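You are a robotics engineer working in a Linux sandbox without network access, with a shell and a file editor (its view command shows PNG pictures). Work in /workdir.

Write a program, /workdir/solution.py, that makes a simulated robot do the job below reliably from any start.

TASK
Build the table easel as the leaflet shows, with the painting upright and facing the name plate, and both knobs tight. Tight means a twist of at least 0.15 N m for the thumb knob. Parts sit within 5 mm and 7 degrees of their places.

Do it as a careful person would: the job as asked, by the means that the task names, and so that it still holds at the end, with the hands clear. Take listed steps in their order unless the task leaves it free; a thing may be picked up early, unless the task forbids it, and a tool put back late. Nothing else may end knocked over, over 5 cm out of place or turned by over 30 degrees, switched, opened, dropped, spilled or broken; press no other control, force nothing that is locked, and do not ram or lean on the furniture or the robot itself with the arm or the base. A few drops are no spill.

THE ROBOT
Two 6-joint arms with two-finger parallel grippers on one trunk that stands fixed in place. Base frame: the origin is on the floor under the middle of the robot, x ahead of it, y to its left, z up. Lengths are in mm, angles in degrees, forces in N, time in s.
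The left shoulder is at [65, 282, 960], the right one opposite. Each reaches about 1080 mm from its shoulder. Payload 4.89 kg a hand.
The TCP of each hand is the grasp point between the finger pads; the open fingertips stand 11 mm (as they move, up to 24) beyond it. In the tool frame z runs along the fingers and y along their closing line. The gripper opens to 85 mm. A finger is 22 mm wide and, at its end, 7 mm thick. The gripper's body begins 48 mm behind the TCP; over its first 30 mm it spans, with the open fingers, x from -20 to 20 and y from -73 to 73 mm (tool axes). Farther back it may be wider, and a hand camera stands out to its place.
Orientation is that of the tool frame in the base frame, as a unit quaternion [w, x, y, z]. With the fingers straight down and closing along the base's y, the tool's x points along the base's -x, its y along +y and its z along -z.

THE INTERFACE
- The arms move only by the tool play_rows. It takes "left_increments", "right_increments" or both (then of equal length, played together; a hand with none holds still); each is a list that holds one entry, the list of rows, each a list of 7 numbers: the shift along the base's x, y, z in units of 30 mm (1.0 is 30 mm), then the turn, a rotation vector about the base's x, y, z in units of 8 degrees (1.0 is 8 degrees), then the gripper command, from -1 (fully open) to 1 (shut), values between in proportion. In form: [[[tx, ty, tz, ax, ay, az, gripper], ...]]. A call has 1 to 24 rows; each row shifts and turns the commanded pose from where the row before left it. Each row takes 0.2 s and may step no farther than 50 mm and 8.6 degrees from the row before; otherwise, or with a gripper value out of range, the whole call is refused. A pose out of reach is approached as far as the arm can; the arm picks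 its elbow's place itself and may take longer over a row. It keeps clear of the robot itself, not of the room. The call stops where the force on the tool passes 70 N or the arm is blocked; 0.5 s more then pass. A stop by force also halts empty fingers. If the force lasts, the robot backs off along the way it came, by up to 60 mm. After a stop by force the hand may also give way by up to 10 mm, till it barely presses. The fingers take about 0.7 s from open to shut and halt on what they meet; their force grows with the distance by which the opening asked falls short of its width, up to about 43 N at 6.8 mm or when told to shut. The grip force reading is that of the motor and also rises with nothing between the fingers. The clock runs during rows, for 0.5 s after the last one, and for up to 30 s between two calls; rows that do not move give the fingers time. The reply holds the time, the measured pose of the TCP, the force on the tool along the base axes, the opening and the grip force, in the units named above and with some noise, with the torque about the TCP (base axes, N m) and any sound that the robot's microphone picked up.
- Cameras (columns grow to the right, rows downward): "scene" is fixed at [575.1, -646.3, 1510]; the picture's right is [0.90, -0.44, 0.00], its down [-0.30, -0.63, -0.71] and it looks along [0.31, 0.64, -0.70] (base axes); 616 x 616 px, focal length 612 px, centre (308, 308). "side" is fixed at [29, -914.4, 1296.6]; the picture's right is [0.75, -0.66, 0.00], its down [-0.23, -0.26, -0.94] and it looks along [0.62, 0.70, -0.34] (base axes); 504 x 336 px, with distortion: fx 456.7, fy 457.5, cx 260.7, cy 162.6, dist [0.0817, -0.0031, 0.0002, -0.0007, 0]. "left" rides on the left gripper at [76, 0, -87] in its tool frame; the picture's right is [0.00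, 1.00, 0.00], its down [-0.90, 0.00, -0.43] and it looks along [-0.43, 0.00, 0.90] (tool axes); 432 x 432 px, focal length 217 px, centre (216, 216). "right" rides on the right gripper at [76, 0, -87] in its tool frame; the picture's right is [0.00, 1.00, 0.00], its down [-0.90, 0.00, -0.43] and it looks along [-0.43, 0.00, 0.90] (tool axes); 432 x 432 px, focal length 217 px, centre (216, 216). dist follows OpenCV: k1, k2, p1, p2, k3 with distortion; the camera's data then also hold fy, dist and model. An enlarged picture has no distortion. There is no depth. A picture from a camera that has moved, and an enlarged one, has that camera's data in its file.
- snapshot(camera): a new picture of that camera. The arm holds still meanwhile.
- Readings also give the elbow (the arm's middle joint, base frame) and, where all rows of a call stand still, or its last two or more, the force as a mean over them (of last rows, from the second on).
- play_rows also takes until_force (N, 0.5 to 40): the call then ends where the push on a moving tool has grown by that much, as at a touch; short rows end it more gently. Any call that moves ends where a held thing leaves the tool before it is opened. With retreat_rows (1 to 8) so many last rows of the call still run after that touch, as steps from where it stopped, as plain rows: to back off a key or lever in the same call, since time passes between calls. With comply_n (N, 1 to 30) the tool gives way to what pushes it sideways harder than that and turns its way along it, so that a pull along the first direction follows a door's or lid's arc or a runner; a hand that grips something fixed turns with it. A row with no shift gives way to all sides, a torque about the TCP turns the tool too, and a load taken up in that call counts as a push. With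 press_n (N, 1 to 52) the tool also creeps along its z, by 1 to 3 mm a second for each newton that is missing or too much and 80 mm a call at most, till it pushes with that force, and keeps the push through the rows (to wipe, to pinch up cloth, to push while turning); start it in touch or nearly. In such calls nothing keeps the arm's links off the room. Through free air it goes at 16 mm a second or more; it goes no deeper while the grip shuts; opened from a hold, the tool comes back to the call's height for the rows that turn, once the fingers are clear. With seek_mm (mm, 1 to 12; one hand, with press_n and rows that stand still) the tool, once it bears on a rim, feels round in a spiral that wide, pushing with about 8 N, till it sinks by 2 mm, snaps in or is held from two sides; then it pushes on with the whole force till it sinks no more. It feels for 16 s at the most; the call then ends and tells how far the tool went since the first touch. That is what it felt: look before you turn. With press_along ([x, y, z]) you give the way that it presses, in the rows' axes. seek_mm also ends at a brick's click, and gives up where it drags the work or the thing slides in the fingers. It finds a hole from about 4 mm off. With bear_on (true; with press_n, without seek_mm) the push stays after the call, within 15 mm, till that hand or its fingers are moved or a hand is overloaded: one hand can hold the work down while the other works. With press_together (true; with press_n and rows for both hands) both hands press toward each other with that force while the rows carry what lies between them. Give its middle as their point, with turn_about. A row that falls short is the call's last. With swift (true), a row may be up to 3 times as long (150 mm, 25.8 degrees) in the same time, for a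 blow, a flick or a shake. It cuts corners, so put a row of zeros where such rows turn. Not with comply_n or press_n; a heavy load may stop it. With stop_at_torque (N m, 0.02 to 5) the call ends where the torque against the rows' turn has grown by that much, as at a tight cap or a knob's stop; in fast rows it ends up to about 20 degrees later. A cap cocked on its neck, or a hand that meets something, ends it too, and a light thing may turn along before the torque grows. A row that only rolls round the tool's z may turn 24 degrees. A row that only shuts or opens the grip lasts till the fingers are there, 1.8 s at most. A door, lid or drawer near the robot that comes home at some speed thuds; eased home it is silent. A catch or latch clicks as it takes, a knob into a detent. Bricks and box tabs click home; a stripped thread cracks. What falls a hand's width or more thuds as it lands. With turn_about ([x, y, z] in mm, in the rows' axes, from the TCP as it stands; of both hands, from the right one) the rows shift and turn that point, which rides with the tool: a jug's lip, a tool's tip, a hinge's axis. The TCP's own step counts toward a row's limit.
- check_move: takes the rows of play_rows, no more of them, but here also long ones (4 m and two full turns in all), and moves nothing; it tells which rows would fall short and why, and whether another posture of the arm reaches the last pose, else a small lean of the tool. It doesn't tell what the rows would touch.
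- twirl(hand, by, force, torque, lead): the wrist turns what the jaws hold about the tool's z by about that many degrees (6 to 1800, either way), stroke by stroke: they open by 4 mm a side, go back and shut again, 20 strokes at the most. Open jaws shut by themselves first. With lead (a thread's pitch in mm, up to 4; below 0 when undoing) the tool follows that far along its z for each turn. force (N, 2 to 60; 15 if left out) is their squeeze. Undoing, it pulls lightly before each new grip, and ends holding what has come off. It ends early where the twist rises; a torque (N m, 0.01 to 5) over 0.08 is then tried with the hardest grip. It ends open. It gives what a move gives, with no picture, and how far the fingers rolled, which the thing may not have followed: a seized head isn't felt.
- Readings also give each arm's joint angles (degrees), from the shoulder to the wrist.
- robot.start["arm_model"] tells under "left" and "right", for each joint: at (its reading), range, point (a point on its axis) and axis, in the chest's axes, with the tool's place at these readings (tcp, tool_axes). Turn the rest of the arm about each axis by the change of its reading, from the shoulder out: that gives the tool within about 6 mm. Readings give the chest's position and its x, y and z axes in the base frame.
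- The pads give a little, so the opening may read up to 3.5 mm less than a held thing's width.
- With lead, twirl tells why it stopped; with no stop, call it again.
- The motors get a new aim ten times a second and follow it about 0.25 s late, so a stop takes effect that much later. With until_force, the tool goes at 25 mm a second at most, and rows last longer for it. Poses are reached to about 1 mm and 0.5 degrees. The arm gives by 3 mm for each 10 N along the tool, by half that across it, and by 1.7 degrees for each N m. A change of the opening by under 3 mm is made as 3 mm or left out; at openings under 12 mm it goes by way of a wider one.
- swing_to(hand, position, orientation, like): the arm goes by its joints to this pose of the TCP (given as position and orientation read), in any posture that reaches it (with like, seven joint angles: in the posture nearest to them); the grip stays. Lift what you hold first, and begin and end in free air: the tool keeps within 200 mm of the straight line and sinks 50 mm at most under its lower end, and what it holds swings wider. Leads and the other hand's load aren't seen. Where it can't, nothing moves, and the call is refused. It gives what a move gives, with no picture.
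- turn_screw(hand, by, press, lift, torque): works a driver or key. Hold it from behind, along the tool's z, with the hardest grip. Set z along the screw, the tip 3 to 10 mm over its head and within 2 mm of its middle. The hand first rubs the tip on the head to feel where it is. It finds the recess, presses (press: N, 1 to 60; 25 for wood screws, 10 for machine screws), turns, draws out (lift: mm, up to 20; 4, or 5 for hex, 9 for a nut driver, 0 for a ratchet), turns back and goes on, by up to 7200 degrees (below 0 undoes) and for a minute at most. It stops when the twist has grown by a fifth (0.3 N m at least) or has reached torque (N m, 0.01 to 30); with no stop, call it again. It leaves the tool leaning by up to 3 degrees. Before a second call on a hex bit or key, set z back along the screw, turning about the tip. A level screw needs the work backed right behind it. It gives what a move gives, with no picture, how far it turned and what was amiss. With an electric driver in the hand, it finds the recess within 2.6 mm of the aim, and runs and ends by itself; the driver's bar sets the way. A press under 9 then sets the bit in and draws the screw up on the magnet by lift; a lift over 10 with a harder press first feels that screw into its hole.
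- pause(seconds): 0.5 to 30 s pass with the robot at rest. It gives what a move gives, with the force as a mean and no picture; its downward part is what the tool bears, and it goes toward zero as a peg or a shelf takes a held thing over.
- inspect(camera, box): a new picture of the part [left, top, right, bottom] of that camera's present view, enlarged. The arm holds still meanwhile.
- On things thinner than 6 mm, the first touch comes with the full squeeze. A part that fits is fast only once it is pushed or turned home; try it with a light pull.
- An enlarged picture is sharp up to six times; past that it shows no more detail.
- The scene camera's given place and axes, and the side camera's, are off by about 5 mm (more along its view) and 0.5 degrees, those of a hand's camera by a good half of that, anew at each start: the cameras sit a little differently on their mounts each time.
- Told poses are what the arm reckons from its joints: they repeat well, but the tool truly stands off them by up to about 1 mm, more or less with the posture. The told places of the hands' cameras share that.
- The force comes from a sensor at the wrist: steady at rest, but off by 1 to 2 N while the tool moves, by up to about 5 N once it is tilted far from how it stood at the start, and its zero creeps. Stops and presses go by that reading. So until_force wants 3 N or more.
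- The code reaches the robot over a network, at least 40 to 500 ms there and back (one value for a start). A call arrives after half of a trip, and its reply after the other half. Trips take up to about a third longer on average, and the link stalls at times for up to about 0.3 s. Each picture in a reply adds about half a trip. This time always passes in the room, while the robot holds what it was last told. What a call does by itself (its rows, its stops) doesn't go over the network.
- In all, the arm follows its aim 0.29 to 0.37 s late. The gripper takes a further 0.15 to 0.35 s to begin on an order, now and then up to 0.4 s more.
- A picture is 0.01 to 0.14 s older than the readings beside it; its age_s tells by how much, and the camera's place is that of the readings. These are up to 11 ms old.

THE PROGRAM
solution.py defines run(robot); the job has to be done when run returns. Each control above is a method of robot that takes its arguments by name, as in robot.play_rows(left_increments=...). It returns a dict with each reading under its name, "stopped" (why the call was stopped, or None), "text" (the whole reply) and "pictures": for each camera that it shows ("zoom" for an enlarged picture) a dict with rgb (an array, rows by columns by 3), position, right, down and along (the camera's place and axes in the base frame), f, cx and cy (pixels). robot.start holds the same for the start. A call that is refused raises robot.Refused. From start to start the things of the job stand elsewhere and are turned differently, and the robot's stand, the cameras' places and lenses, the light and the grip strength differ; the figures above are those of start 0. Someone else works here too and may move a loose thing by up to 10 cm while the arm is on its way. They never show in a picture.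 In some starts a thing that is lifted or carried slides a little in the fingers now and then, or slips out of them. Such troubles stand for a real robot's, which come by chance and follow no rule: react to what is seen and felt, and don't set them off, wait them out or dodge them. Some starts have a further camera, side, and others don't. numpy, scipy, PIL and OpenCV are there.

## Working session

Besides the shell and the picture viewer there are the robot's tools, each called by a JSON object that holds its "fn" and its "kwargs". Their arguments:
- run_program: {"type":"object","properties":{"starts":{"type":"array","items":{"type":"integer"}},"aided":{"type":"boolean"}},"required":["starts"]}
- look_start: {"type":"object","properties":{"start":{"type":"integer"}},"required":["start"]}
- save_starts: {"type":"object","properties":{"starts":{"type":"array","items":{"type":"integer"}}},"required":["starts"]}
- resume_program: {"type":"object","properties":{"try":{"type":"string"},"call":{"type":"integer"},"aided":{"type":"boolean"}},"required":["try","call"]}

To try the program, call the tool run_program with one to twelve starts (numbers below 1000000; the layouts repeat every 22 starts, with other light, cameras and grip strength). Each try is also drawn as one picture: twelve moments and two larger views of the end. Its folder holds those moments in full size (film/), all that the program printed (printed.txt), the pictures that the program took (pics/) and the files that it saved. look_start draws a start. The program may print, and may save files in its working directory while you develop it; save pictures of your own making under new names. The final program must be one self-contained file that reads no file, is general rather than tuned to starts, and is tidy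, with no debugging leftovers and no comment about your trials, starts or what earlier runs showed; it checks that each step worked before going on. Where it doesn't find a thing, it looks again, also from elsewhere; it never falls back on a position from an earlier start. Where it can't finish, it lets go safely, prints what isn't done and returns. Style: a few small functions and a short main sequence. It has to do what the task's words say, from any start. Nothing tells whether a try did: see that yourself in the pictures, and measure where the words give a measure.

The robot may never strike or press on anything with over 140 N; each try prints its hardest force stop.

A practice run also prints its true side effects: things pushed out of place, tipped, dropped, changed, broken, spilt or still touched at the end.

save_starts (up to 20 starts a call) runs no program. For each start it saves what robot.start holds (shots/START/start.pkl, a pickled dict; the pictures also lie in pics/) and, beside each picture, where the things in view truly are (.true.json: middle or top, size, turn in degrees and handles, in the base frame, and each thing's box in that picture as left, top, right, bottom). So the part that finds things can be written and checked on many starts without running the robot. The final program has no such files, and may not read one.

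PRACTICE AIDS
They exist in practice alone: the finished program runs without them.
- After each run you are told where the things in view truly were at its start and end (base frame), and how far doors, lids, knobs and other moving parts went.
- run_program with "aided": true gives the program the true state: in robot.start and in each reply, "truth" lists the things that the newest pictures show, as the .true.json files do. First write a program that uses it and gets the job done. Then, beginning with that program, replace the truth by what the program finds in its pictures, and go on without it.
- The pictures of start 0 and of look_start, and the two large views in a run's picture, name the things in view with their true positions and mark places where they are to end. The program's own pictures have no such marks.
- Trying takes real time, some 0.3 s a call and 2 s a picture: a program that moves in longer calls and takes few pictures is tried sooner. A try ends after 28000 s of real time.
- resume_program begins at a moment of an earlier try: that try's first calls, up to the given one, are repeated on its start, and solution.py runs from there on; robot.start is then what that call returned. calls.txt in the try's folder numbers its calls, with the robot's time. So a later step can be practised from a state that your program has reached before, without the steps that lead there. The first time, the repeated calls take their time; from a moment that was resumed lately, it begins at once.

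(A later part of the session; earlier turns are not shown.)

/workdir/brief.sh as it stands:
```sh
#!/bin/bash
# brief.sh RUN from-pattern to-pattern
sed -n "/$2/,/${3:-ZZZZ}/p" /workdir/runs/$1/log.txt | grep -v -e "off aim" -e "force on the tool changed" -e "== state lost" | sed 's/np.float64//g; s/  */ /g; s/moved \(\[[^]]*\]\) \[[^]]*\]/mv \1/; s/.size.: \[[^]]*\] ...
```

```bash
cd /workdir; for s in 127 130 131; do echo "######## $s"; ./brief.sh 028_start$s "FORCED DROP painting" | head -70; done
```

```text
######## 127
FORCED DROP painting row 3 of 8 [759.88 -20.66 887.04]
Trying again: forced drop of painting.
 TILTED {'name': 'panel painting', 'centre': [771.0, -60.0, 756.0], 'yaw': -134.0, 'tilt': 90, 'foot_top_z': [740.0, 772.0]}
 stock [((171.8), 'painting'), ((6.1), 'knob 1'), ((1.4), 'rail'), ((1.1), 'post 1')] 16 table [ 577.5 -605. 1050.41 677.5 ]
 find#72 [431] far painting at [760. -21.] -> tilt 90 q 0.85 err [1. 0.5 0.4] true ([771.0, -60.0, 756.0], 90, 740.0) cpu 39
 find#73 [442] near painting at [772. -60.] -> tilt 90 q 0.52 err [1. 0.7 0.4] true ([771.0, -60.0, 756.0], 90, 740.0) cpu 43
== state reloc73 call 442 t 1612.1
 relocate painting tilt 90 -> slide cpu 1
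 shove painting ('left', array([819., 10., 781.]), array([-16., -19., 0.])) cpu 0
 find#74 [458] near painting at [756. -78.] -> tilt 90 q 0.67 err [-0. -0.1 0.4] true ([761.0, -73.0, 754.0], 90, 740.0) cpu 41
== state reloc74 call 458 t 1687.5
 relocate painting tilt 90 -> slide cpu 1
 shove painting ('left', array([807., -2., 787.]), array([-35., -42., 0.])) cpu 0
 find#75 [474] near painting at [ 725. -115.] -> tilt 90 q 0.64 err [ 0.5 -0. 0. ] true ([743.0, -96.0, 743.0], 90, 740.0) cpu 47
== state reloc75 call 474 t 1762.0
 relocate painting tilt 90 -> slide cpu 1
== state reloc75 call 474 t 1762.0
 relocate rail tilt 0 -> (0, array([ 700., -375., 740.])) cpu 0
 pick rail right lean 0 w 26 cost 0.0 at [ 688.32 -305.43 740.09] 81
 fit#76 [477] t=1800 locate rail q=0.84 mv [-2.33 -1.05 -0.19] err [-1.02 -1.48 -0.1 ] yaw 81.6/81.0 z[740.0, 752.0]
 fit#77 [479] t=1803 take rail q=0.92 mv [-0.42 0.06 -0.18] err [-1.43 -1.4 -0.28] yaw 81.6/81.0 z[740.0, 752.0]
 fit#78 [485] t=1814 check_hold rail q=0.81 mv [ 0.23 0.03 -0.08] err [-0.82 -0.79 0.88] yaw 90.4/90.0 z[770.0, 782.0]
 slide painting right 21 steps [744. -96. 743.] -> [ 589. -173. 743.] turn [-0. 0. 36.] cpu 1
 fit#79 [492] t=1833 locate painting q=0.99 mv [-2.78 1.87 0.1 ] err [-2.2 1.89 -0.52] yaw -131.7/-132.0 z[740.0, 746.0]
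 fit#80 [496] t=1842 slide painting q=0.98 mv [3.05 4.64 0.33] err [-1.8 1.16 0.29] yaw -119.0/-119.0 z[740.0, 746.0]
 fit#81 [498] t=1846 slide painting q=0.99 mv [2.84 8.21 0.4 ] err [-2.31 1.08 0.35] yaw -110.8/-111.0 z[740.0, 746.0]
 fit#82 [500] t=1851 slide painting q=0.97 mv [3.89 4.92 0.42] err [-2.03 0.22 0.41] yaw -98.3/-98.0 z[740.0, 746.0]
 fit#83 [502] t=1853 slide painting q=0.60 mv [-1.44 8.74 -0.66] err [-43.78 2.39 -0.23] yaw -95.8/-96.0 z[740.0, 746.0]
 [503] stop: stopped in row 6 (right hand): the held thing left the tool; the comma F [0.1, 1.1, 1.5] M [-0.15, 0.0, 0.02] op 80.8
 fit#84 [504] t=1856 slide painting q=0.48 mv [5.68 5.88 0.18] err [-69.86 6.59 -0.18] yaw -95.5/-96.0 z[740.0, 746.0]
Trying again: the right hand cannot reach there.
Not done: painting, bar, rail, knob 1, knob 2, crest, plate (the right hand cannot reach there).
######## 130
FORCED DROP painting row 13 of 28 [ 789.27 -120.57 1035.84]
Trying again: forced drop of painting.
 TILTED {'name': 'panel painting', 'centre': [821.0, -178.0, 759.0], 'yaw': 21.0, 'tilt': 89, 'foot_top_z': [740.0, 777.0]}
 stock [((89.1), 'painting'), ((3.7), 'collar 1'), ((3.3), 'post 1'), ((3.2), 'post 2')] 16 table [ 577.5 -655. 1034.63 595. ]
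 find#47 [252] far painting at [ 789. -121.] -> tilt 89 q 0.80 err [-0.5 0.5 -0.6] true ([821.0, -178.0, 759.0], 89, 740.0) cpu 36
 find#48 [260] near painting at [ 821. -178.] -> tilt 88 q 0.73 err [-0.3 0. -0.4] true ([821.0, -178.0, 759.0], 89, 740.0) cpu 40
== state reloc48 call 260 t 606.6
 relocate painting tilt 88 -> slide cpu 1
 shove painting None cpu 0
== state reloc48 call 260 t 606.6
 relocate knob 2 tilt 0 -> (0, array([ 850., -500., 740.])) cpu 0
 pick knob right lean 0 w 26 cost 0.0 at [ 867.77 -465.96 740.09] 0
 fit#49 [262] t=640 locate knob q=1.00 mv [0.07 0.18 0.17] err [-0.17 0.22 0.27] yaw 13.0/-32.0 z[740.0, 760.0]
 fit#50 [264] t=642 take knob q=0.95 mv [-0.09 0.23 0. ] err [-0.26 0.46 0.27] yaw 13.0/-32.0 z[740.0, 760.0]
 fit#51 [270] t=649 check_hold knob q=0.96 mv [-0.03 -0.02 0.03] err [-0.35 -0.22 -0.08] yaw 0.2/-45.0 z[770.0, 791.0]
 slide painting right 31 steps [ 821. -178. 759.] -> [ 906. -402. 759.] turn [0. 0. 6.] cpu 1
 fit#52 [276] t=658 locate painting q=0.95 mv [-0.08 0.1 -0. ] err [-0.38 0.13 -0.44] yaw 20.8/21.0 z[740.0, 777.0]
 fit#53 [280] t=666 slide painting q=0.87 mv [0.92 3.49 0.32] err [-0.12 0.56 -0.18] yaw 20.7/21.0 z[740.0, 777.0]
 fit#54 [282] t=669 slide painting q=0.83 mv [-0.84 2.94 -0.24] err [0.2 0.02 0.22] yaw 21.0/21.0 z[740.0, 776.0]
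 [283] stop: stopped in row 7 (right hand): the held thing left the tool; the comma F [1.6, 0.4, 2.3] M [-0.06, 0.15, 0.0] op 54.4
 fit#55 [284] t=672 slide painting q=0.56 mv [-3.94 12.54 0.57] err [ 6.07 -14.44 0.95] yaw 20.5/20.0 z[740.0, 777.0]
 find#56 [295] near painting at [ 858. -252.] -> tilt 88 q 0.65 err [-0.3 -0.2 0.5] true ([852.0, -238.0, 758.0], 89, 740.0) cpu 41
== state reloc56 call 295 t 694.4
 relocate painting tilt 88 -> slide cpu 1
 shove painting ('right', array([ 836., -310., 789.]), array([ 32., 182., 0.])) cpu 0
 find#57 [312] near painting at [884. -56.] -> None true ([867.0, -204.0, 755.0], 87, 740.0) cpu 65
Trying again: the painting did not stay where it was put.
 TILTED {'name': 'panel painting', 'centre': [867.0, -204.0, 755.0], 'yaw': 6.0, 'tilt': 87, 'foot_top_z': [740.0, 770.0]}
 stock [((79.1), 'painting'), ((4.1), 'collar 1'), ((3.6), 'post 1'), ((3.3), 'post 2')] 16 table [ 577.5 -655. 1034.63 595. ]
 find#59 [340] far painting at [884. -56.] -> tilt 175 q 0.63 err [-125. 171.1 85. ] true ([867.0, -204.0, 755.0], 87, 740.0) cpu 32
 find#60 [351] near painting at [742. -33.] -> None true ([867.0, -204.0, 755.0], 87, 740.0) cpu 64
 find#61 [351] far painting at [884. -56.] -> None true ([867.0, -204.0, 755.0], 87, 740.0) cpu 127
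 find#62 [360] far painting at [ 828. -262.] -> tilt 87 q 0.74 err [-0.4 -0. -1. ] true ([867.0, -204.0, 755.0], 87, 740.0) cpu 33
 find#63 [368] near painting at [ 867. -204.] -> tilt 87 q 0.66 err [-0.5 0.1 -0.3] true ([867.0, -204.0, 755.0], 87, 740.0) cpu 42
== state reloc63 call 368 t 995.9
 relocate painting tilt 87 -> slide cpu 1
 shove painting None cpu 0
 slide painting right 28 steps [ 867. -204. 755.] -> [ 920. -416. 755.] turn [ -0. 0. -60.] cpu 0
 fit#64 [370] t=1030 locate painting q=0.95 mv [ 0.32 -0.07 0.08] err [-0.21 0.01 -0.26] yaw 5.7/6.0 z[740.0, 770.0]
 fit#65 [374] t=1037 slide painting q=0.90 mv [-1.32 11.83 -0.08] err [ 0.31 -0.14 -0.57] yaw 5.7/6.0 z[740.0, 770.0]
 fit#66 [376] t=1041 slide painting q=0.99 mv [-9.26 16.24 -0.14] err [-0.39 0.05 -0.4 ] yaw -0.2/0.0 z[740.0, 769.0]
 find#67 [386] near painting at [ 888. -249.] -> tilt 86 q 0.75 err [-0.1 -0.2 -0.7] true ([888.0, -249.0, 755.0], 87, 740.0) cpu 46
== state reloc67 call 386 t 1055.1
 relocate painting tilt 86 -> slide cpu 1
 shove painting None cpu 0
 slide painting right 22 steps [ 888. -249. 754.] -> [ 919. -417. 754.] turn [ 0. -0. -54.] cpu 0
 fit#68 [388] t=1088 locate painting q=0.99 mv [-0.45 0.3 0.14] err [-0.54 0.09 -0.52] yaw -0.2/0.0 z[740.0, 769.0]
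 fit#69 [392] t=1095 slide painting q=0.44 mv [-11.84 -5.46 3.27] err [ 15.19 -32.04 0.14] yaw 16.0/-1.0 z[740.0, 769.0]
 find#70 [402] near painting at [ 904. -281.] -> tilt 86 q 0.65 err [-0.3 -0.1 -0.6] true ([889.0, -253.0, 755.0], 87, 740.0) cpu 45
== state reloc70 call 402 t 1109.3
 relocate painting tilt 86 -> slide cpu 1
 shove painting ('right', array([ 897., -318., 768.]), array([-27., 153., 0.])) cpu 0
 find#71 [418] near painting at [ 862. -101.] -> tilt 90 q 0.53 err [-0.5 -0.3 0. ] true ([869.0, -113.0, 743.0], 90, 740.0) cpu 46
== state reloc71 call 418 t 1177.0
 relocate painting tilt 90 -> slide cpu 1
== state reloc71 call 418 t 1177.0
 relocate bar tilt 0 -> (0, array([750., 425., 740.])) cpu 1
 pick bar left lean 0 w 28 cost 0.0 at [761.62 377.96 740.29] 73
 fit#72 [421] t=1214 locate bar q=1.00 mv [-1.29 -0.46 0.05] err [-0.73 -0.51 0.33] yaw 72.9/73.0 z[740.0, 756.0]
 fit#73 [423] t=1215 take bar q=1.00 mv [0.38 0.41 0.18] err [-0.34 -0.09 0.51] yaw 72.9/73.0 z[740.0, 756.0]
 fit#74 [430] t=1225 check_hold bar q=0.99 mv [ 0. -0. -0.04] err [-0.88 -1.36 0.58] yaw 120.0/120.0 z[766.0, 786.0]
 slide painting right 34 steps [ 869. -113. 743.] -> [858. 31. 743.] turn [ 0. -0. -102.] cpu 0
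 fit#75 [437] t=1239 locate painting q=0.92 mv [ 0.03 1.61 -0.41] err [-0.26 1.36 -0.24] yaw 7.5/7.0 z[740.0, 746.0]
 fit#76 [441] t=1247 slide painting q=0.83 mv [-5.05 1.74 0.12] err [ 0.56 0.77 -0.07] yaw -6.2/-6.0 z[740.0, 746.0]
 fit#77 [443] t=1251 slide painting q=0.40 mv [-9.82 16.1 -0.13] err [-2.35 -0.17 0.96] yaw -20.1/-15.0 z[740.0, 746.0]
 find#78 [455] near painting at [ 871. -129.] -> tilt 90 q 0.79 err [-0.3 -0.4 0. ] true ([877.0, -121.0, 743.0], 90, 740.0) cpu 46
== state reloc78 call 455 t 1275.9
 relocate painting tilt 90 -> slide cpu 1
 slide painting right 33 steps [ 877. -121. 743.] -> [863. 40. 743.] turn [ 0. -0. -78.] cpu 0
 fit#79 [457] t=1309 locate painting q=0.76 mv [ 0.51 2.06 -0.75] err [ 0.18 1.65 -0.45] yaw -15.5/-15.0 z[740.0, 746.0]
######## 131
FORCED DROP painting row 3 of 7 [748.98 -41.07 885.26]
Trying again: forced drop of painting.
 TILTED {'name': 'panel painting', 'centre': [828.0, -58.0, 760.0], 'yaw': -114.0, 'tilt': 113, 'foot_top_z': [740.0, 781.0]}
 TILTED {'name': 'thumb knob', 'centre': [814.0, -54.0, 750.0], 'yaw': 7.0, 'tilt': 180, 'foot_top_z': [740.0, 760.0]}
 stock [((166.3), 'painting'), ((33.5), 'knob 1'), ((2.6), 'post 2'), ((2.5), 'post 1')] 16 table [ 577.5 -557.5 1000. 695. ]
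 find#62 [358] far painting at [749. -41.] -> tilt 113 q 0.83 err [-0. 0.1 0.2] true ([828.0, -58.0, 760.0], 113, 740.0) cpu 39
 find#63 [367] near painting at [828. -58.] -> tilt 113 q 0.68 err [-0.2 -0.4 0.3] true ([828.0, -58.0, 760.0], 113, 740.0) cpu 41
== state reloc63 call 367 t 1062.0
 relocate painting tilt 113 -> slide cpu 1
 shove painting ('right', array([763., -59., 793.]), array([ 94., -16., 0.])) cpu 0
 find#64 [383] near painting at [921. -75.] -> tilt 103 q 0.75 err [-0.2 0.4 0.5] true ([862.0, -67.0, 753.0], 103, 740.0) cpu 46
== state reloc64 call 383 t 1134.1
 relocate painting tilt 103 -> slide cpu 0
 shove painting ('right', array([799., -52., 768.]), array([ 54., -10., 0.])) cpu 0
 [386] stop: stopped in row 8 (right hand): the force on the tool passed its limit F [-0.7, -0.4, 2.3] M [0.06, 0.08, 0.02] op 0.3
 find#65 [397] near painting at [887. -71.] -> None true ([886.0, -70.0, 754.0], 104, 740.0) cpu 88
Trying again: the painting did not stay where it was put.
 TILTED {'name': 'panel painting', 'centre': [886.0, -70.0, 754.0], 'yaw': -115.0, 'tilt': 104, 'foot_top_z': [740.0, 767.0]}
 TILTED {'name': 'thumb knob', 'centre': [842.0, -54.0, 750.0], 'yaw': 12.0, 'tilt': 180, 'foot_top_z': [740.0, 760.0]}
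 stock [((164.0), 'painting'), ((54.7), 'knob 2'), ((2.7), 'post 2'), ((2.6), 'post 1')] 16 table [ 577.5 -557.5 1000. 695. ]
 find#67 [439] far painting at [887. -70.] -> tilt 104 q 0.71 err [-0.9 0. -0.2] true ([886.0, -70.0, 754.0], 104, 740.0) cpu 37
 find#68 [449] near painting at [885. -70.] -> None true ([886.0, -70.0, 754.0], 104, 740.0) cpu 86
 find#69 [449] far painting at [887. -70.] -> None true ([886.0, -70.0, 754.0], 104, 740.0) cpu 159
 find#70 [458] far painting at [ 835. -221.] -> tilt 90 q 0.52 err [ -94.4 -126.5 9.1] true ([886.0, -70.0, 754.0], 104, 740.0) cpu 38
 find#71 [468] near painting at [ 792. -196.] -> None true ([886.0, -70.0, 754.0], 104, 740.0) cpu 73
 find#72 [468] far painting at [ 835. -221.] -> None true ([886.0, -70.0, 754.0], 104, 740.0) cpu 149
 find#73 [478] far painting at [887. 110.] -> tilt 167 q 0.54 err [-167.1 69.9 88.4] true ([886.0, -70.0, 754.0], 104, 740.0) cpu 36
 find#74 [487] near painting at [719. -0.] -> None true ([886.0, -70.0, 754.0], 104, 740.0) cpu 75
 find#75 [487] far painting at [887. 110.] -> None true ([886.0, -70.0, 754.0], 104, 740.0) cpu 150
 find#76 [498] far painting at [707. -70.] -> tilt 5 q 0.59 err [-154.8 44.1 36. ] true ([886.0, -70.0, 754.0], 104, 740.0) cpu 36
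 find#77 [509] near painting at [731. -26.] -> None true ([886.0, -70.0, 754.0], 104, 740.0) cpu 86
 find#78 [509] far painting at [707. -70.] -> None true ([886.0, -70.0, 754.0], 104, 740.0) cpu 164
 find#79 [520] far painting at [970. -70.] -> None true ([886.0, -70.0, 754.0], 104, 740.0) cpu 70
 find#80 [531] far painting at [ 707. -250.] -> None true ([886.0, -70.0, 754.0], 104, 740.0) cpu 51
 find#81 [540] far painting at [707. 110.] -> tilt 134 q 0.42 err [-179.3 83.8 19.5] true ([886.0, -70.0, 754.0], 104, 740.0) cpu 28
 find#82 [548] near painting at [706. 14.] -> None true ([886.0, -70.0, 754.0], 104, 740.0) cpu 63
 find#83 [548] far painting at [707. 110.] -> None true ([886.0, -70.0, 754.0], 104, 740.0) cpu 117
 find#84 [558] far painting at [ 970. -250.] -> None true ([886.0, -70.0, 754.0], 104, 740.0) cpu 56
 find#85 [568] far painting at [970. 110.] -> None true ([886.0, -70.0, 754.0], 104, 740.0) cpu 60
 find#86 [577] far painting at [ 887. -430.] -> None true ([886.0, -70.0, 754.0], 104, 740.0) cpu 46
 find#87 [586] far painting at [887. 290.] -> None true ([886.0, -70.0, 754.0], 104, 740.0) cpu 53
 find#88 [597] far painting at [ 707. -430.] -> None true ([886.0, -70.0, 754.0], 104, 740.0) cpu 53
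 find#89 [607] far painting at [707. 290.] -> None true ([886.0, -70.0, 754.0], 104, 740.0) cpu 57
 find#90 [616] far painting at [ 970. -430.] -> None true ([886.0, -70.0, 754.0], 104, 740.0) cpu 49
 find#91 [626] far painting at [970. 290.] -> None true ([886.0, -70.0, 754.0], 104, 740.0) cpu 60
 find#92 [634] far painting at [887. 470.] -> None true ([886.0, -70.0, 754.0], 104, 740.0) cpu 56
 find#93 [643] far painting at [707. 470.] -> None true ([886.0, -70.0, 754.0], 104, 740.0) cpu 61
 find#94 [652] far painting at [970. 470.] -> None true ([886.0, -70.0, 754.0], 104, 740.0) cpu 47
 find#95 [665] far painting at [ 648. -488.] -> None true ([886.0, -70.0, 754.0], 104, 740.0) cpu 47
Not done: painting, bar, rail, knob 1, knob 2, crest, plate (the painting is lost).
```

```bash
cd /workdir; echo "#### 130"; ./brief.sh 028_start130 "fit#79" | grep -v "fit#" | head -70;  for s in 135 137; do echo "######## $s"; ./brief.sh 028_start$s "FORCED DROP painting" | head -75; done
```

```text
#### 130
 find#82 [475] near painting at [ 873. -140.] -> tilt 90 q 0.77 err [ 0.4 -0.6 0. ] true ([872.0, -141.0, 743.0], 90, 740.0) cpu 42
== state reloc82 call 475 t 1344.8
 relocate painting tilt 90 -> slide cpu 1
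 slide painting right 26 steps [ 872. -142. 743.] -> [858. 56. 743.] turn [ 0. -0. -54.] cpu 0
 [482] stop: stopped in row 3 (right hand): the held thing left the tool; the comma F [0.1, 0.4, 0.3] M [-0.07, 0.0, -0.01] op 76.4
 find#85 [492] near painting at [ 870. -149.] -> tilt 90 q 0.74 err [-0.4 -0.7 0. ] true ([870.0, -148.0, 743.0], 90, 740.0) cpu 41
== state reloc85 call 492 t 1404.4
 relocate painting tilt 90 -> slide cpu 1
 slide painting right 24 steps [ 870. -149. 743.] -> [862. 45. 743.] turn [ -0. 0. -42.] cpu 0
 find#88 [510] near painting at [ 866. -155.] -> tilt 90 q 0.84 err [ 0.5 -0.2 0. ] true ([866.0, -156.0, 743.0], 90, 740.0) cpu 45
== state reloc88 call 510 t 1469.8
 relocate painting tilt 90 -> slide cpu 1
 slide painting right 24 steps [ 866. -156. 743.] -> [861. 41. 743.] turn [ 0. -0. -36.] cpu 0
 [518] stop: stopped in row 5 (right hand): the held thing left the tool; the comma F [-0.3, 0.3, 0.3] M [-0.03, -0.07, 0.03] op 80.4
 find#92 [532] near painting at [ 852. -122.] -> tilt 90 q 0.30 err [ 0.7 -0.3 0. ] true ([859.0, -144.0, 743.0], 90, 740.0) cpu 40
Trying again: the painting cannot be made ready.
 TILTED {'name': 'panel painting', 'centre': [859.0, -144.0, 743.0], 'yaw': -71.0, 'tilt': 90, 'foot_top_z': [740.0, 746.0]}
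 stock [((140.1), 'painting'), ((3.7), 'collar 1'), ((3.5), 'post 1'), ((3.2), 'base')] 16 table [ 577.5 -655. 1034.63 595. ]
 find#94 [559] far painting at [ 860. -144.] -> tilt 90 q 0.92 err [ 0.8 -0.5 0. ] true ([859.0, -144.0, 743.0], 90, 740.0) cpu 32
 find#95 [571] near painting at [ 860. -145.] -> tilt 90 q 0.28 err [ 0.7 -0.1 0. ] true ([859.0, -144.0, 743.0], 90, 740.0) cpu 43
== state reloc95 call 571 t 1688.7
 relocate painting tilt 90 -> slide cpu 1
 slide painting right 23 steps [ 860. -144. 743.] -> [855. 41. 743.] turn [ -0. -0. -24.] cpu 0
 find#103 [601] near painting at [855. 30.] -> tilt 90 q 0.45 err [-0.2 -0.2 0. ] true ([856.0, 30.0, 743.0], 90, 740.0) cpu 44
== state reloc103 call 601 t 1777.8
 relocate painting tilt 90 -> slide cpu 1
 slide painting left 48 steps [856. 30. 743.] -> [588. 188. 743.] turn [ 0. -0. 6.] cpu 0
 [608] stop: stopped in row 11 (left hand): the held thing left the tool; the comma F [0.9, -0.2, 1.3] M [0.1, -0.01, -0.04] op 77.2
 find#107 [621] near painting at [861. 82.] -> tilt 90 q 0.61 err [-0.3 0.2 0. ] true ([862.0, 83.0, 743.0], 90, 740.0) cpu 43
== state reloc107 call 621 t 1844.0
 relocate painting tilt 90 -> slide cpu 1
 slide painting left 44 steps [862. 83. 743.] -> [589. 187. 743.] turn [ 0. -0. 6.] cpu 1
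 [629] stop: stopped in row 3 (left hand): the held thing left the tool; the comman F [-0.1, -0.5, -0.9] M [0.06, -0.01, -0.01] op 79.2
 find#110 [640] near painting at [862. 104.] -> tilt 90 q 0.40 err [0.9 0.3 0. ] true ([861.0, 104.0, 743.0], 90, 740.0) cpu 42
== state reloc110 call 640 t 1915.4
 relocate painting tilt 90 -> slide cpu 1
 slide painting left 40 steps [862. 104. 743.] -> [591. 178. 743.] turn [0. 0. 0.] cpu 1
 [647] stop: stopped in row 2 (left hand): the held thing left the tool; the comman F [-0.2, -0.3, -1.1] M [0.03, -0.04, -0.01] op 80.8
 find#113 [660] near painting at [858. 113.] -> tilt 90 q 0.44 err [ 0.4 -0.8 0. ] true ([858.0, 116.0, 743.0], 90, 740.0) cpu 48
== state reloc113 call 660 t 1995.9
 relocate painting tilt 90 -> slide cpu 1
 slide painting left 37 steps [858. 115. 743.] -> [594. 346. 743.] turn [ 0. 0. -6.] cpu 1
 [667] stop: stopped in row 3 (left hand): the held thing left the tool; the comman F [-0.2, -0.1, -0.9] M [0.01, -0.03, -0.01] op 80.4
 find#116 [679] near painting at [852. 114.] -> tilt 90 q 0.56 err [-0.3 0.4 0. ] true ([852.0, 115.0, 743.0], 90, 740.0) cpu 43
== state reloc116 call 679 t 2063.2
 relocate painting tilt 90 -> slide cpu 1
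 slide painting left 33 steps [852. 115. 743.] -> [594. 320. 743.] turn [ 0. -0. -6.] cpu 1
 [686] stop: stopped in row 5 (left hand): the held thing left the tool; the comman F [-0.1, 0.2, -0.8] M [-0.02, -0.01, -0.01] op 81.2
 find#120 [701] near painting at [816. 174.] -> tilt 90 q 0.73 err [-0.1 -0.5 0. ] true ([850.0, 130.0, 743.0], 90, 740.0) cpu 39
== state reloc120 call 701 t 2141.4
 relocate painting tilt 90 -> slide cpu 1
 slide painting left 29 steps [850. 130. 743.] -> [594. 306. 743.] turn [ 0. 0. -6.] cpu 1
 [708] stop: stopped in row 5 (left hand): the held thing left the tool; the comman F [0.1, 0.8, -0.5] M [-0.1, 0.01, 0.0] op 80.8
 find#124 [721] near painting at [766. 163.] -> tilt 90 q 0.45 err [-0.8 -0.1 0. ] true ([841.0, 135.0, 743.0], 90, 740.0) cpu 26
== state reloc124 call 721 t 2214.1
 relocate painting tilt 90 -> slide cpu 1
 slide painting left 27 steps [840. 135. 743.] -> [594. 295. 743.] turn [ 0. 0. -6.] cpu 0
 [728] stop: stopped in row 3 (left hand): the held thing left the tool; the comman F [-0.2, 0.1, -1.0] M [-0.02, -0.05, -0.02] op 80.8
 find#127 [739] near painting at [812. 162.] -> tilt 90 q 0.38 err [-0.7 -0.1 0. ] true ([833.0, 140.0, 743.0], 90, 740.0) cpu 36
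Trying again: the painting cannot be made ready.
 TILTED {'name': 'panel painting', 'centre': [833.0, 140.0, 743.0], 'yaw': -79.0, 'tilt': 90, 'foot_top_z': [740.0, 746.0]}
 stock [((413.1), 'painting'), ((2.8), 'post 1'), ((2.8), 'base'), ((2.7), 'collar 2')] 16 table [ 577.5 -655. 1034.63 595. ]
 find#129 [767] far painting at [832. 140.] -> tilt 90 q 0.65 err [-0.1 -0. 0. ] true ([833.0, 140.0, 743.0], 90, 740.0) cpu 26
 find#130 [778] near painting at [833. 140.] -> tilt 90 q 0.55 err [-0.2 0.2 0. ] true ([833.0, 140.0, 743.0], 90, 740.0) cpu 34
== state reloc130 call 778 t 2425.2
 relocate painting tilt 90 -> slide cpu 1
 slide painting left 28 steps [833. 140. 743.] -> [594. 312. 743.] turn [-0. 0. -6.] cpu 1
 [785] stop: stopped in row 3 (left hand): the held thing left the tool; the comman F [0.4, -0.2, -1.5] M [0.01, 0.07, -0.02] op 80.0
 find#133 [796] near painting at [826. 171.] -> tilt 90 q 0.79 err [-0.3 0. 0. ] true ([830.0, 151.0, 743.0], 90, 740.0) cpu 36
== state reloc133 call 796 t 2490.9
######## 135
FORCED DROP painting row 7 of 15 [764.11 -26.16 988.04]
Trying again: forced drop of painting.
 TILTED {'name': 'panel painting', 'centre': [767.0, 165.0, 761.0], 'yaw': 99.0, 'tilt': 113, 'foot_top_z': [740.0, 781.0]}
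 stock [((377.5), 'painting'), ((3.5), 'post 2'), ((2.3), 'knob 1'), ((1.6), 'ledge')] 16 table [ 612.5 -560. 1046.46 695. ]
 find#50 [273] far painting at [764. -26.] -> tilt 35 q 0.68 err [ -26.8 -134.7 20.6] true ([767.0, 165.0, 761.0], 113, 740.0) cpu 34
 find#51 [282] near painting at [740. 30.] -> None true ([767.0, 165.0, 761.0], 113, 740.0) cpu 68
 find#52 [282] far painting at [764. -26.] -> tilt 10 q 0.64 err [-102.3 -161.2 25.3] true ([767.0, 165.0, 761.0], 113, 740.0) cpu 136
 find#53 [292] near painting at [665. 4.] -> None true ([767.0, 165.0, 761.0], 113, 740.0) cpu 70
 find#54 [292] far painting at [764. -26.] -> None true ([767.0, 165.0, 761.0], 113, 740.0) cpu 208
 find#55 [301] far painting at [ 895. -189.] -> tilt 148 q 0.59 err [ 257.5 -325.9 19.4] true ([767.0, 165.0, 761.0], 113, 740.0) cpu 34
 find#56 [311] near painting at [1025. -161.] -> None true ([767.0, 165.0, 761.0], 113, 740.0) cpu 61
 find#57 [311] far painting at [ 895. -189.] -> None true ([767.0, 165.0, 761.0], 113, 740.0) cpu 127
 find#58 [321] far painting at [ 764. -206.] -> None true ([767.0, 165.0, 761.0], 113, 740.0) cpu 62
 find#59 [332] far painting at [764. 154.] -> tilt 66 q 0.49 err [-1.1 -0.3 0.1] true ([767.0, 165.0, 761.0], 113, 740.0) cpu 37
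 find#60 [340] near painting at [766. 165.] -> tilt 67 q 0.65 err [-0.3 -0.1 -0.2] true ([767.0, 165.0, 761.0], 113, 740.0) cpu 44
 pick painting left lean 67 w 6 cost 18.0 at [807.51 171.17 742.81] -81
 fit#61 [342] t=1037 locate painting q=0.93 mv [-3.1 -0.07 -0.02] err [-3.4 0.08 -0.23] yaw -81.7/99.0 z[740.0, 781.0]
 fit#62 [344] t=1039 take painting q=0.90 mv [ 0.18 -0.55 -0.22] err [-3.29 -0.47 -0.62] yaw -81.6/99.0 z[740.0, 781.0]
 fit#63 [351] t=1050 sight_bearer ledge q=0.93 mv [-2.72 -0.58 -0.22] err [-1.23 -0.25 -0.22] yaw -89.9/-90.0 z[790.0, 808.0]
 fit#64 [352] t=1050 check_hold painting q=0.88 mv [-0.05 -0.05 -0.08] err [-0.99 -0.66 -0.03] yaw -90.1/90.0 z[867.0, 958.0]
  pecks -0.1
 fit#65 [357] t=1060 check_hold painting q=0.92 mv [-0.88 -0.75 0.98] err [-2.09 -1.4 1.02] yaw -90.0/90.0 z[796.0, 886.0]
 shortfall 3.0
  pecks -0.5
 fit#66 [361] t=1064 check_hold painting q=0.87 mv [-0.16 0.84 -0.56] err [-1.59 -3.51 -1.94] yaw -89.9/91.0 z[796.0, 886.0]
 shortfall 6.3
  pecks -4.1
 fit#67 [365] t=1070 check_hold painting q=0.88 mv [-0.25 -0.36 0.47] err [-2.05 4.19 -1.66] yaw -89.9/91.0 z[796.0, 891.0]
 shortfall 7.4
 fit#68 [369] t=1075 locate painting q=0.95 mv [0.04 0.16 0.06] err [-1.26 -0.09 0.06] yaw -89.7/90.0 z[796.0, 886.0]
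 find#69 [378] near painting at [688. 44.] -> tilt 180 q 0.59 err [-0.4 -0.3 -2. ] true ([689.0, 44.0, 841.0], 180, 796.0) cpu 44
Trying again: the painting is not in its seat.
 TILTED {'name': 'panel painting', 'centre': [689.0, 44.0, 841.0], 'yaw': 90.0, 'tilt': 180, 'foot_top_z': [796.0, 886.0]}
 stock [((314.9), 'painting'), ((3.7), 'post 2'), ((2.8), 'knob 1'), ((2.2), 'ledge')] 16 table [ 612.5 -560. 1046.46 695. ]
 find#71 [408] far painting at [689. 44.] -> tilt 180 q 0.69 err [-0.1 0. -0.1] true ([689.0, 44.0, 841.0], 180, 796.0) cpu 43
 find#72 [417] near painting at [689. 44.] -> tilt 180 q 0.58 err [-0.3 -0.3 -2. ] true ([689.0, 44.0, 841.0], 180, 796.0) cpu 45
== state reloc72 call 417 t 1253.9
 relocate painting tilt 180 -> (90, array([840., 25., 805.])) cpu 2
 pick painting right lean 30 w 6 cost 15.7 at [688.74 43.72 883.96] 90
 fit#73 [419] t=1288 locate painting q=1.00 mv [0.66 2.1 0.04] err [ 0.41 1.82 -2. ] yaw 90.0/90.0 z[796.0, 886.0]
 fit#74 [421] t=1290 take painting q=0.85 mv [0.16 1.35 0.05] err [ 0.57 3.2 -1.94] yaw 89.6/90.0 z[796.0, 886.0]
 fit#75 [429] t=1305 check_hold painting q=0.86 mv [-0.13 0.51 -0.42] err [-0.05 3.84 -0.27] yaw 129.0/-104.0 z[773.0, 904.0]
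 find#76 [443] near painting at [840. 70.] -> tilt 90 q 0.69 err [-1.1 0.3 0. ] true ([914.0, 68.0, 743.0], 90, 740.0) cpu 39
== state reloc76 call 443 t 1337.4
 relocate painting tilt 90 -> slide cpu 1
 slide painting left 55 steps [913. 68. 743.] -> [622. 239. 743.] turn [ 0. -0. 90.] cpu 0
 fit#77 [447] t=1378 locate painting q=0.99 mv [-0.48 1.27 -0.02] err [-1.72 1.59 0.02] yaw -178.9/-179.0 z[740.0, 746.0]
 fit#78 [451] t=1384 slide painting q=1.00 mv [-1.83 -8.81 -0.04] err [-1.99 0.54 0.01] yaw -164.5/-164.0 z[740.0, 746.0]
 find#79 [463] near painting at [886. 62.] -> tilt 90 q 0.87 err [-0.6 0.1 0. ] true ([887.0, 61.0, 743.0], 90, 740.0) cpu 47
== state reloc79 call 463 t 1412.8
 relocate painting tilt 90 -> slide cpu 1
 slide painting left 41 steps [886. 61. 743.] -> [626. 313. 743.] turn [-0. -0. 78.] cpu 0
 fit#80 [465] t=1446 locate painting q=0.97 mv [-0.65 -1.18 -0.62] err [-1.35 -1.13 -0.25] yaw -164.5/-164.0 z[740.0, 746.0]
 fit#81 [469] t=1454 slide painting q=0.93 mv [ 1.78 -1.01 0.12] err [-0.4 -0.18 0.08] yaw -143.5/-143.0 z[740.0, 746.0]
 [470] stop: stopped in row 12 (left hand): the held thing left the tool; the comma F [0.2, 0.6, 0.6] M [-0.1, 0.04, 0.0] op 80.4
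 fit#82 [471] t=1458 slide painting q=0.96 mv [ 1.17 -8.04 0.27] err [-0.45 -0.58 0.22] yaw -121.8/-122.0 z[740.0, 746.0]
 find#83 [483] near painting at [818. 103.] -> tilt 90 q 0.66 err [-0.3 -0.4 0. ] true ([819.0, 104.0, 743.0], 90, 740.0) cpu 40
== state reloc83 call 483 t 1482.6
 relocate painting tilt 90 -> slide cpu 1
 slide painting left 34 steps [819. 104. 743.] -> [626. 233. 743.] turn [-0. -0. 30.] cpu 1
 fit#84 [485] t=1517 locate painting q=1.00 mv [-1.53 0.18 -0.02] err [-1.85 -0.35 -0. ] yaw -121.7/-122.0 z[740.0, 746.0]
 fit#85 [489] t=1525 slide painting q=1.00 mv [ 6.27 -9.62 -0.16] err [-1.72 0.11 -0.08] yaw -110.1/-110.0 z[740.0, 746.0]
 [490] stop: stopped in row 1 (left hand): the held thing left the tool; the comman F [0.2, 0.5, 0.8] M [-0.05, 0.03, 0.01] op 56.1
 find#86 [501] near painting at [805. 98.] -> tilt 90 q 0.64 err [-0.5 0.4 0. ] true ([807.0, 98.0, 743.0], 90, 740.0) cpu 43
== state reloc86 call 501 t 1553.6
 relocate painting tilt 90 -> slide cpu 1
 slide painting left 33 steps [807. 98. 743.] -> [626. 233. 743.] turn [ 0. 0. 18.] cpu 1
 fit#87 [503] t=1588 locate painting q=1.00 mv [-1.32 -0.16 -0.13] err [-1.83 0.17 -0.15] yaw -110.1/-110.0 z[740.0, 746.0]
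 fit#88 [507] t=1596 slide painting q=0.98 mv [ 0.83 -7.05 -0.26] err [-0.84 -0.89 -0.19] yaw -96.6/-97.0 z[740.0, 746.0]
 fit#89 [509] t=1600 slide painting q=0.97 mv [ 1.14 -3.96 -0.13] err [-0.83 -0.56 -0.07] yaw -88.9/-89.0 z[740.0, 746.0]
 fit#90 [511] t=1604 slide painting q=0.97 mv [ 2.95 -3.62 -0.3 ] err [-0.55 -1.02 -0.25] yaw -81.5/-81.0 z[740.0, 746.0]
 fit#91 [513] t=1607 slide painting q=0.98 mv [ 4.18 3.44 -0.4 ] err [-0.95 -0.66 -0.32] yaw -89.0/-89.0 z[740.0, 746.0]
 fit#92 [515] t=1611 slide painting q=0.99 mv [10.09 0.73 -0.07] err [-1.84 -1. 0.12] yaw -90.1/-90.0 z[740.0, 746.0]
 fit#93 [517] t=1615 slide painting q=0.90 mv [15.08 3.5 0.01] err [-1.53 0.08 0.14] yaw -85.9/-86.0 z[740.0, 746.0]
 find#94 [529] near painting at [709. 232.] -> tilt 90 q 0.42 err [-1.7 0.3 0. ] true ([711.0, 232.0, 743.0], 90, 740.0) cpu 43
######## 137
FORCED DROP painting row 5 of 18 [ 840.12 -142.51 1035.54]
Trying again: forced drop of painting.
 TILTED {'name': 'panel painting', 'centre': [900.0, -194.0, 762.0], 'yaw': -76.0, 'tilt': 89, 'foot_top_z': [758.0, 766.0]}
 stock [((43.5), 'painting'), ((1.4), 'ledge'), ((1.3), 'bar'), ((1.0), 'panel block')] 16 table [ 577.5 -557.5 1011.05 697.5 ]
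 find#61 [356] far painting at [ 840. -143.] -> tilt 90 q 0.67 err [-0.4 0.8 0.9] true ([900.0, -194.0, 762.0], 89, 758.0) cpu 34
 find#62 [365] near painting at [ 900. -193.] -> tilt 90 q 0.59 err [-0.3 0.5 0.9] true ([900.0, -194.0, 762.0], 89, 758.0) cpu 38
== state reloc62 call 365 t 1019.2
 relocate painting tilt 90 -> slide cpu 1
 slide painting right 26 steps [ 900. -193. 763.] -> [ 918. -395. 763.] turn [0. 0. 0.] cpu 1
 fit#63 [367] t=1052 locate painting q=0.94 mv [ 0.58 0.22 -0.2 ] err [0.29 0.74 0.56] yaw -75.6/-76.0 z[758.0, 766.0]
 fit#64 [371] t=1060 slide painting q=0.98 mv [-2.61 7.04 -1.66] err [-0.37 0.19 0.48] yaw -76.2/-76.0 z[758.0, 764.0]
 [372] stop: stopped in row 10 (right hand): the held thing left the tool; the comm F [0.2, -0.7, 2.6] M [0.1, 0.12, 0.03] op 80.9
 fit#65 [373] t=1063 slide painting q=0.65 mv [-4.33 12.46 -0.71] err [ 4.02 -21.12 1.03] yaw -77.1/-77.0 z[758.0, 764.0]
 find#66 [385] near painting at [ 896. -248.] -> tilt 90 q 0.16 err [-0.2 0.6 2.1] true ([892.0, -227.0, 761.0], 90, 758.0) cpu 41
== state reloc66 call 385 t 1090.8
 relocate painting tilt 90 -> slide cpu 1
 slide painting right 23 steps [ 892. -226. 763.] -> [ 915. -402. 763.] turn [0. 0. 0.] cpu 1
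 fit#67 [387] t=1124 locate painting q=0.93 mv [ 0.78 0.2 -0.77] err [0.61 0.73 0.47] yaw -77.2/-77.0 z[758.0, 764.0]
 fit#68 [391] t=1132 slide painting q=0.98 mv [-1.42 1.29 -1.71] err [-0.45 0.53 0.57] yaw -77.3/-77.0 z[758.0, 764.0]
 fit#69 [393] t=1135 slide painting q=0.97 mv [-0.2 2.55 -1.73] err [-0.14 0.68 0.42] yaw -77.2/-77.0 z[758.0, 764.0]
 fit#70 [395] t=1139 slide painting q=0.98 mv [ 0.7 0.47 -1.67] err [-0.1 0.31 0.53] yaw -77.3/-77.0 z[758.0, 764.0]
 [396] stop: stopped in row 11 (right hand): the held thing left the tool; the comm F [0.3, -0.8, 1.8] M [0.04, -0.01, 0.0] op 81.2
 fit#71 [397] t=1142 slide painting q=0.58 mv [-13.22 3.44 0.37] err [-12.62 -3.72 10.23] yaw -90.2/-77.0 z[740.0, 767.0]
 find#72 [408] near painting at [ 901. -360.] -> tilt 90 q 0.74 err [-0.1 0.6 -0.4] true ([913.0, -356.0, 754.0], 90, 740.0) cpu 45
== state reloc72 call 408 t 1163.9
 relocate painting tilt 90 -> slide cpu 1
 shove painting ('right', array([ 967., -316., 769.]), array([-74., -43., 0.])) cpu 0
 find#73 [420] near painting at [ 840. -398.] -> tilt 90 q 0.77 err [0.3 0.5 0. ] true ([853.0, -397.0, 743.0], 90, 740.0) cpu 47
== state reloc73 call 420 t 1218.6
 relocate painting tilt 90 -> slide cpu 1
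== state reloc73 call 420 t 1218.6
 relocate rail tilt 0 -> (0, array([ 675., -150., 740.])) cpu 0
 pick rail left lean 0 w 26 cost 0.0 at [ 676.84 -199.23 740.25] 112
 fit#74 [423] t=1257 locate rail q=0.81 mv [-0.28 0.22 -0.14] err [-0.44 0.02 0.11] yaw 111.7/112.0 z[740.0, 752.0]
 fit#75 [425] t=1260 take rail q=0.84 mv [-0.06 0.03 -0.33] err [-0.5 0.05 -0.22] yaw 111.8/112.0 z[740.0, 752.0]
 fit#76 [431] t=1269 check_hold rail q=0.82 mv [ 0.02 -0.09 0.07] err [-0.25 -0. 0.05] yaw 120.1/120.0 z[770.0, 782.0]
== state reloc76 call 435 t 1276.3
 relocate knob 1 tilt 0 -> (0, array([ 750., -475., 740.])) cpu 0
 pick knob right lean 0 w 26 cost 0.0 at [ 767.08 -388.16 740.2 ] 1
 fit#77 [438] t=1285 locate knob q=1.00 mv [-0.2 0.42 0.19] err [-0.12 0.26 0.39] yaw 9.9/-5.0 z[740.0, 760.0]
 fit#78 [440] t=1287 take knob q=0.89 mv [ 0.13 -0.03 0.03] err [-0.01 0.23 0.42] yaw 10.0/-5.0 z[740.0, 760.0]
 fit#79 [446] t=1296 check_hold knob q=0.95 mv [ 0.01 -0.05 -0. ] err [0.22 0.74 0.95] yaw 0.0/-15.0 z[769.0, 790.0]
 slide painting right 27 steps [ 853. -397. 743.] -> [ 594. -314. 743.] turn [ 0. -0. 156.] cpu 1
 fit#80 [454] t=1314 locate painting q=0.97 mv [-0.5 -1.85 -0.29] err [-0.19 -1.33 0.26] yaw -67.4/-67.0 z[740.0, 746.0]
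 fit#81 [458] t=1322 slide painting q=0.93 mv [ 3.31 -0.68 1.01] err [ 0.81 -1.18 0.82] yaw -44.7/-45.0 z[740.0, 746.0]
 [459] stop: stopped in row 8 (right hand): the held thing left the tool; the comma F [0.9, 0.4, 1.3] M [0.02, 0.05, -0.01] op 80.9
 fit#82 [460] t=1325 slide painting q=0.56 mv [-7.55 10.68 0.48] err [-19.07 12.8 0.1 ] yaw -34.5/-34.0 z[740.0, 746.0]
 find#83 [470] near painting at [ 785. -386.] -> tilt 90 q 0.72 err [-0. 0.1 0. ] true ([804.0, -399.0, 743.0], 90, 740.0) cpu 47
== state reloc83 call 470 t 1344.4
 relocate painting tilt 90 -> slide cpu 1
== state reloc83 call 470 t 1344.4
 relocate knob 1 tilt 0 -> (0, array([ 750., -500., 740.])) cpu 0
 pick knob right lean 0 w 26 cost 0.0 at [ 750. -475. 740.] 1
 fit#84 [472] t=1377 locate knob q=1.00 mv [ 1.58 -0.22 0.31] err [ 0.57 -0.2 0.31] yaw 0.6/-15.0 z[740.0, 760.0]
 fit#85 [474] t=1379 take knob q=0.89 mv [0.02 0.34 0.08] err [0.59 0.15 0.39] yaw 0.6/-15.0 z[740.0, 760.0]
 fit#86 [480] t=1387 check_hold knob q=0.91 mv [-0.06 0.02 0.08] err [ 0.18 -0.1 0.63] yaw 0.8/-14.0 z[770.0, 790.0]
 slide painting right 21 steps [ 804. -399. 743.] -> [ 593. -438. 743.] turn [ 0. 0. 120.] cpu 1
 fit#87 [486] t=1400 locate painting q=0.98 mv [ 0.58 -2.05 -0.44] err [ 0.52 -1.98 0.06] yaw -34.5/-34.0 z[740.0, 746.0]
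 fit#88 [490] t=1408 slide painting q=0.92 mv [2.88 1.58 0.74] err [ 1.63 -0.83 0.56] yaw -12.2/-12.0 z[740.0, 746.0]
 [491] stop: stopped in row 9 (right hand): the held thing left the tool; the comma F [-0.2, -0.5, -0.3] M [0.06, 0.01, 0.0] op 80.5
 fit#89 [492] t=1411 slide painting q=0.55 mv [-12.61 0.69 0.46] err [-20.92 -1.46 -0.16] yaw 2.2/2.0 z[740.0, 746.0]
 find#90 [503] near painting at [ 711. -413.] -> tilt 90 q 0.64 err [0.3 0.1 0. ] true ([732.0, -412.0, 743.0], 90, 740.0) cpu 47
== state reloc90 call 503 t 1434.0
 relocate painting tilt 90 -> slide cpu 1
 slide painting right 19 steps [ 732. -412. 743.] -> [ 588. -417. 743.] turn [ 0. -0. 84.] cpu 1
 fit#91 [506] t=1472 locate painting q=0.99 mv [ 0.97 -1.28 -0.49] err [ 1.25 -1.2 0.05] yaw 2.2/2.0 z[740.0, 746.0]
 fit#92 [510] t=1480 slide painting q=0.91 mv [2.03 0.3 0.88] err [ 1.51 -0.42 0.72] yaw 21.8/22.0 z[740.0, 746.0]
 [511] stop: stopped in row 7 (right hand): the held thing left the tool; the comma F [-0.6, -0.6, 4.8] M [-0.04, 0.22, 0.05] op 73.6
 fit#93 [512] t=1483 slide painting q=0.52 mv [-10.64 -20.07 0.51] err [-18.69 -12.16 -0.16] yaw 32.2/32.0 z[740.0, 746.0]
 find#94 [522] near painting at [ 668. -425.] -> tilt 90 q 0.66 err [ 0.5 -0.1 0. ] true ([686.0, -413.0, 743.0], 90, 740.0) cpu 41
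== state reloc94 call 522 t 1500.1
 relocate painting tilt 90 -> slide cpu 1
 slide painting right 10 steps [ 687. -413. 743.] -> [ 591. -397. 743.] turn [-0. 0. 54.] cpu 0
 fit#95 [524] t=1534 locate painting q=0.98 mv [ 1.46 -0.91 -0.45] err [ 1.97 -1.03 0.1 ] yaw 32.2/32.0 z[740.0, 746.0]
 fit#96 [528] t=1540 slide painting q=0.91 mv [1.79 0.41 0.66] err [0.66 0.05 0.52] yaw 55.1/55.0 z[740.0, 746.0]
```

```bash
cd /workdir; tail -25 runs/028_start127/log.txt | cut -c1-260; cat runs/028_start127/calls.txt | tail -12 | cut -c1-400; cat dev/t_force.py dev/t_x.py dev/t_resume.py
```

```text
  relocate painting tilt 90 -> slide cpu 1
== state reloc75 call 474 t 1762.0
  relocate rail tilt 0 -> (0, array([ 700., -375.,  740.])) cpu 0
  pick rail right lean 0 w 26 cost 0.0 at [ 688.32 -305.43  740.09] 81
    fit#76 [477] t=1800 locate rail q=0.84 moved [-2.33 -1.05 -0.19] [-0.15  0.02  0.23] err [-1.02 -1.48 -0.1 ] yaw 81.6/81.0 z[740.0, 752.0]
    fit#77 [479] t=1803 take rail q=0.92 moved [-0.42  0.06 -0.18] [-0.21  0.05 -0.04] err [-1.43 -1.4  -0.28] yaw 81.6/81.0 z[740.0, 752.0]
    fit#78 [485] t=1814 check_hold rail q=0.81 moved [ 0.23  0.03 -0.08] [-0.73 -0.    0.31] err [-0.82 -0.79  0.88] yaw 90.4/90.0 z[770.0, 782.0]
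      [487] stop: stopped in row 7 (right hand): the force on the tool changed by as muc F [-0.3, 0.5, 2.2] M [-0.15, -0.08, 0.04] op 25.9
  slide painting right 21 steps [744. -96. 743.] -> [ 589. -173.  743.] turn [-0.  0. 36.] cpu 1
      [491] off aim [-1.04 -0.18  0.51] [-0.21  0.08 -0.35] rest 2 {} F [-0.4, 0.3, 0.9]
    fit#79 [492] t=1833 locate painting q=0.99 moved [-2.78  1.87  0.1 ] [-0.51 -0.61 -0.06] err [-2.2   1.89 -0.52] yaw -131.7/-132.0 z[740.0, 746.0]
      [493] off aim [-1.03 -0.73 -0.27] [-0.1  -0.02 -0.29] rest 1 {} F [0.0, 0.8, 1.2]
      [494] stop: stopped in row 5 (right hand): the force on the tool changed by as muc F [-0.4, 0.5, 2.4] M [0.0, -0.1, 0.02] op 80.4
      [495] off aim [ 0.41  0.46 -1.02] [ 0.29 -0.29  0.05] rest 1 {'press_n': 10, 'press_along': [0, 0, -1]} F [0.6, 0.0, 9.9]
    fit#80 [496] t=1842 slide painting q=0.98 moved [3.05 4.64 0.33] [-0.02 -0.04 -5.38] err [-1.8   1.16  0.29] yaw -119.0/-119.0 z[740.0, 746.0]
      [497] off aim [0.22 0.14 0.87] [-0.04 -0.27 -0.3 ] rest 1 {'press_n': 10, 'press_along': [0, 0, -1]} F [-0.2, 0.9, 10.6]
    fit#81 [498] t=1846 slide painting q=0.99 moved [2.84 8.21 0.4 ] [ 0.01 -0.07 -3.2 ] err [-2.31  1.08  0.35] yaw -110.8/-111.0 z[740.0, 746.0]
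      [499] off aim [1.74 0.72 0.71] [ 0.14 -0.33 -0.23] rest 1 {'press_n': 10, 'press_along': [0, 0, -1]} F [3.5, 1.2, 8.9]
    fit#82 [500] t=1851 slide painting q=0.97 moved [3.89 4.92 0.42] [-0.05 -0.01 -2.72] err [-2.03  0.22  0.41] yaw -98.3/-98.0 z[740.0, 746.0]
      [501] off aim [40.83  7.29  0.84] [ 0.1  -0.34 -1.81] rest 1 {'press_n': 10, 'press_along': [0, 0, -1]} F [4.6, 1.7, 11.3]
    fit#83 [502] t=1853 slide painting q=0.60 moved [-1.44  8.74 -0.66] [ 3.15  0.24 -0.22] err [-43.78   2.39  -0.23] yaw -95.8/-96.0 z[740.0, 746.0]
      [503] stop: stopped in row 6 (right hand): the held thing left the tool; the comma F [0.1, 1.1, 1.5] M [-0.15, 0.0, 0.02] op 80.8
    fit#84 [504] t=1856 slide painting q=0.48 moved [5.68 5.88 0.18] [ 0.66 -0.53  0.12] err [-69.86   6.59  -0.18] yaw -95.5/-96.0 z[740.0, 746.0]
Trying again: the right hand cannot reach there.
Not done: painting, bar, rail, knob 1, knob 2, crest, plate (the right hand cannot reach there).
495 1841.7 s play_rows
496 1842.1 s inspect
497 1846.5 s play_rows
498 1846.8 s inspect
499 1850.8 s play_rows
500 1851.1 s inspect
501 1853.4 s play_rows
502 1853.7 s inspect
503 1856.3 s play_rows
504 1856.7 s inspect
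505 1859.2 s play_rows
506 1860.9 s play_rows

_insert = insert
DEV['dropped'] = set()


def insert(hand, name, yaw):
    cell = hand.cell
    rng = DEV.setdefault('rng', np.random.default_rng(int(abs(cell.robot.start['left_position'][0] * 10 + cell.robot.start['right_position'][1] * 1000))))
    chance = DEV.setdefault('chance', CHANCE[int(rng.integers(len(CHANCE)))] if isinstance(CHANCE, list) else CHANCE)
    if name not in DEV['dropped'] and rng.random() < chance.get(kind_of(name), 0):
        DEV['dropped'].add(name)
        near = shift(z=22) @ seat_and_mouth(cell, name)[1] @ turn(yaw * Z) @ inv(hand.hold)
        route = hand.route(near)
        k = int(rng.integers(2, max(4, min(18, len(route) - 2))))
        path = ([hand.aim] + route)[:k + 4]
        k = max(1, len(path) - 4)
        rows = [[*(d / 30).tolist(), *(r / 8).tolist(), 1 if i < k else 1 - min(85, hand.opening + 8) / 42.5] for i, (d, r) in enumerate(map(gap, path, path[1:]))]
        hand.note(cell.robot.play_rows(**{f'{hand.name}_increments': [rows]}))
        hand.aim = hand.pose()
        part, hand.held = hand.held, None
        hand.open(85)
        print('FORCED DROP', name, 'row', k, 'of', len(route), part.middle())
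        raise Trouble(f'forced drop of {name}', part)
    DEV['dropped'].add(name)
    return _insert(hand, name, yaw)


_see2 = see_through


def see_through(cell, step, *names):
    _see2(cell, step, *names)
    if names and names[0] == LAST:
        raise Trouble('harness ends here')

CHANCE = [{'post': 0.25, 'ledge': 0.4, 'painting': 1, 'bar': 0.3, 'crest': 0.5, 'plate': 0.6},
          {'collar': 0.2, 'bar': 0.5, 'rail': 0.5, 'knob': 0.3, 'crest': 1, 'plate': 1}]
LAST = None


def run(robot):
    st = pickle.load(open('/workdir/runs/' + RESUME, 'rb'))
    robot = Spy(robot)
    DEV['calls'] = st['calls']
    robot.start = st.get('start') or pickle.load(open('/workdir/shots/0/start.pkl', 'rb'))
    cell = DEV['cell'] = Cell(robot)
    restore(cell, st)
    cell.readings.update(robot.pause(seconds=0.5))
    try:
        job(cell)
    except Trouble as e:
        print('TROUBLE', e)
    finally:
        pickle.dump(DEV['fits'], open('fits.pkl', 'wb'))
```

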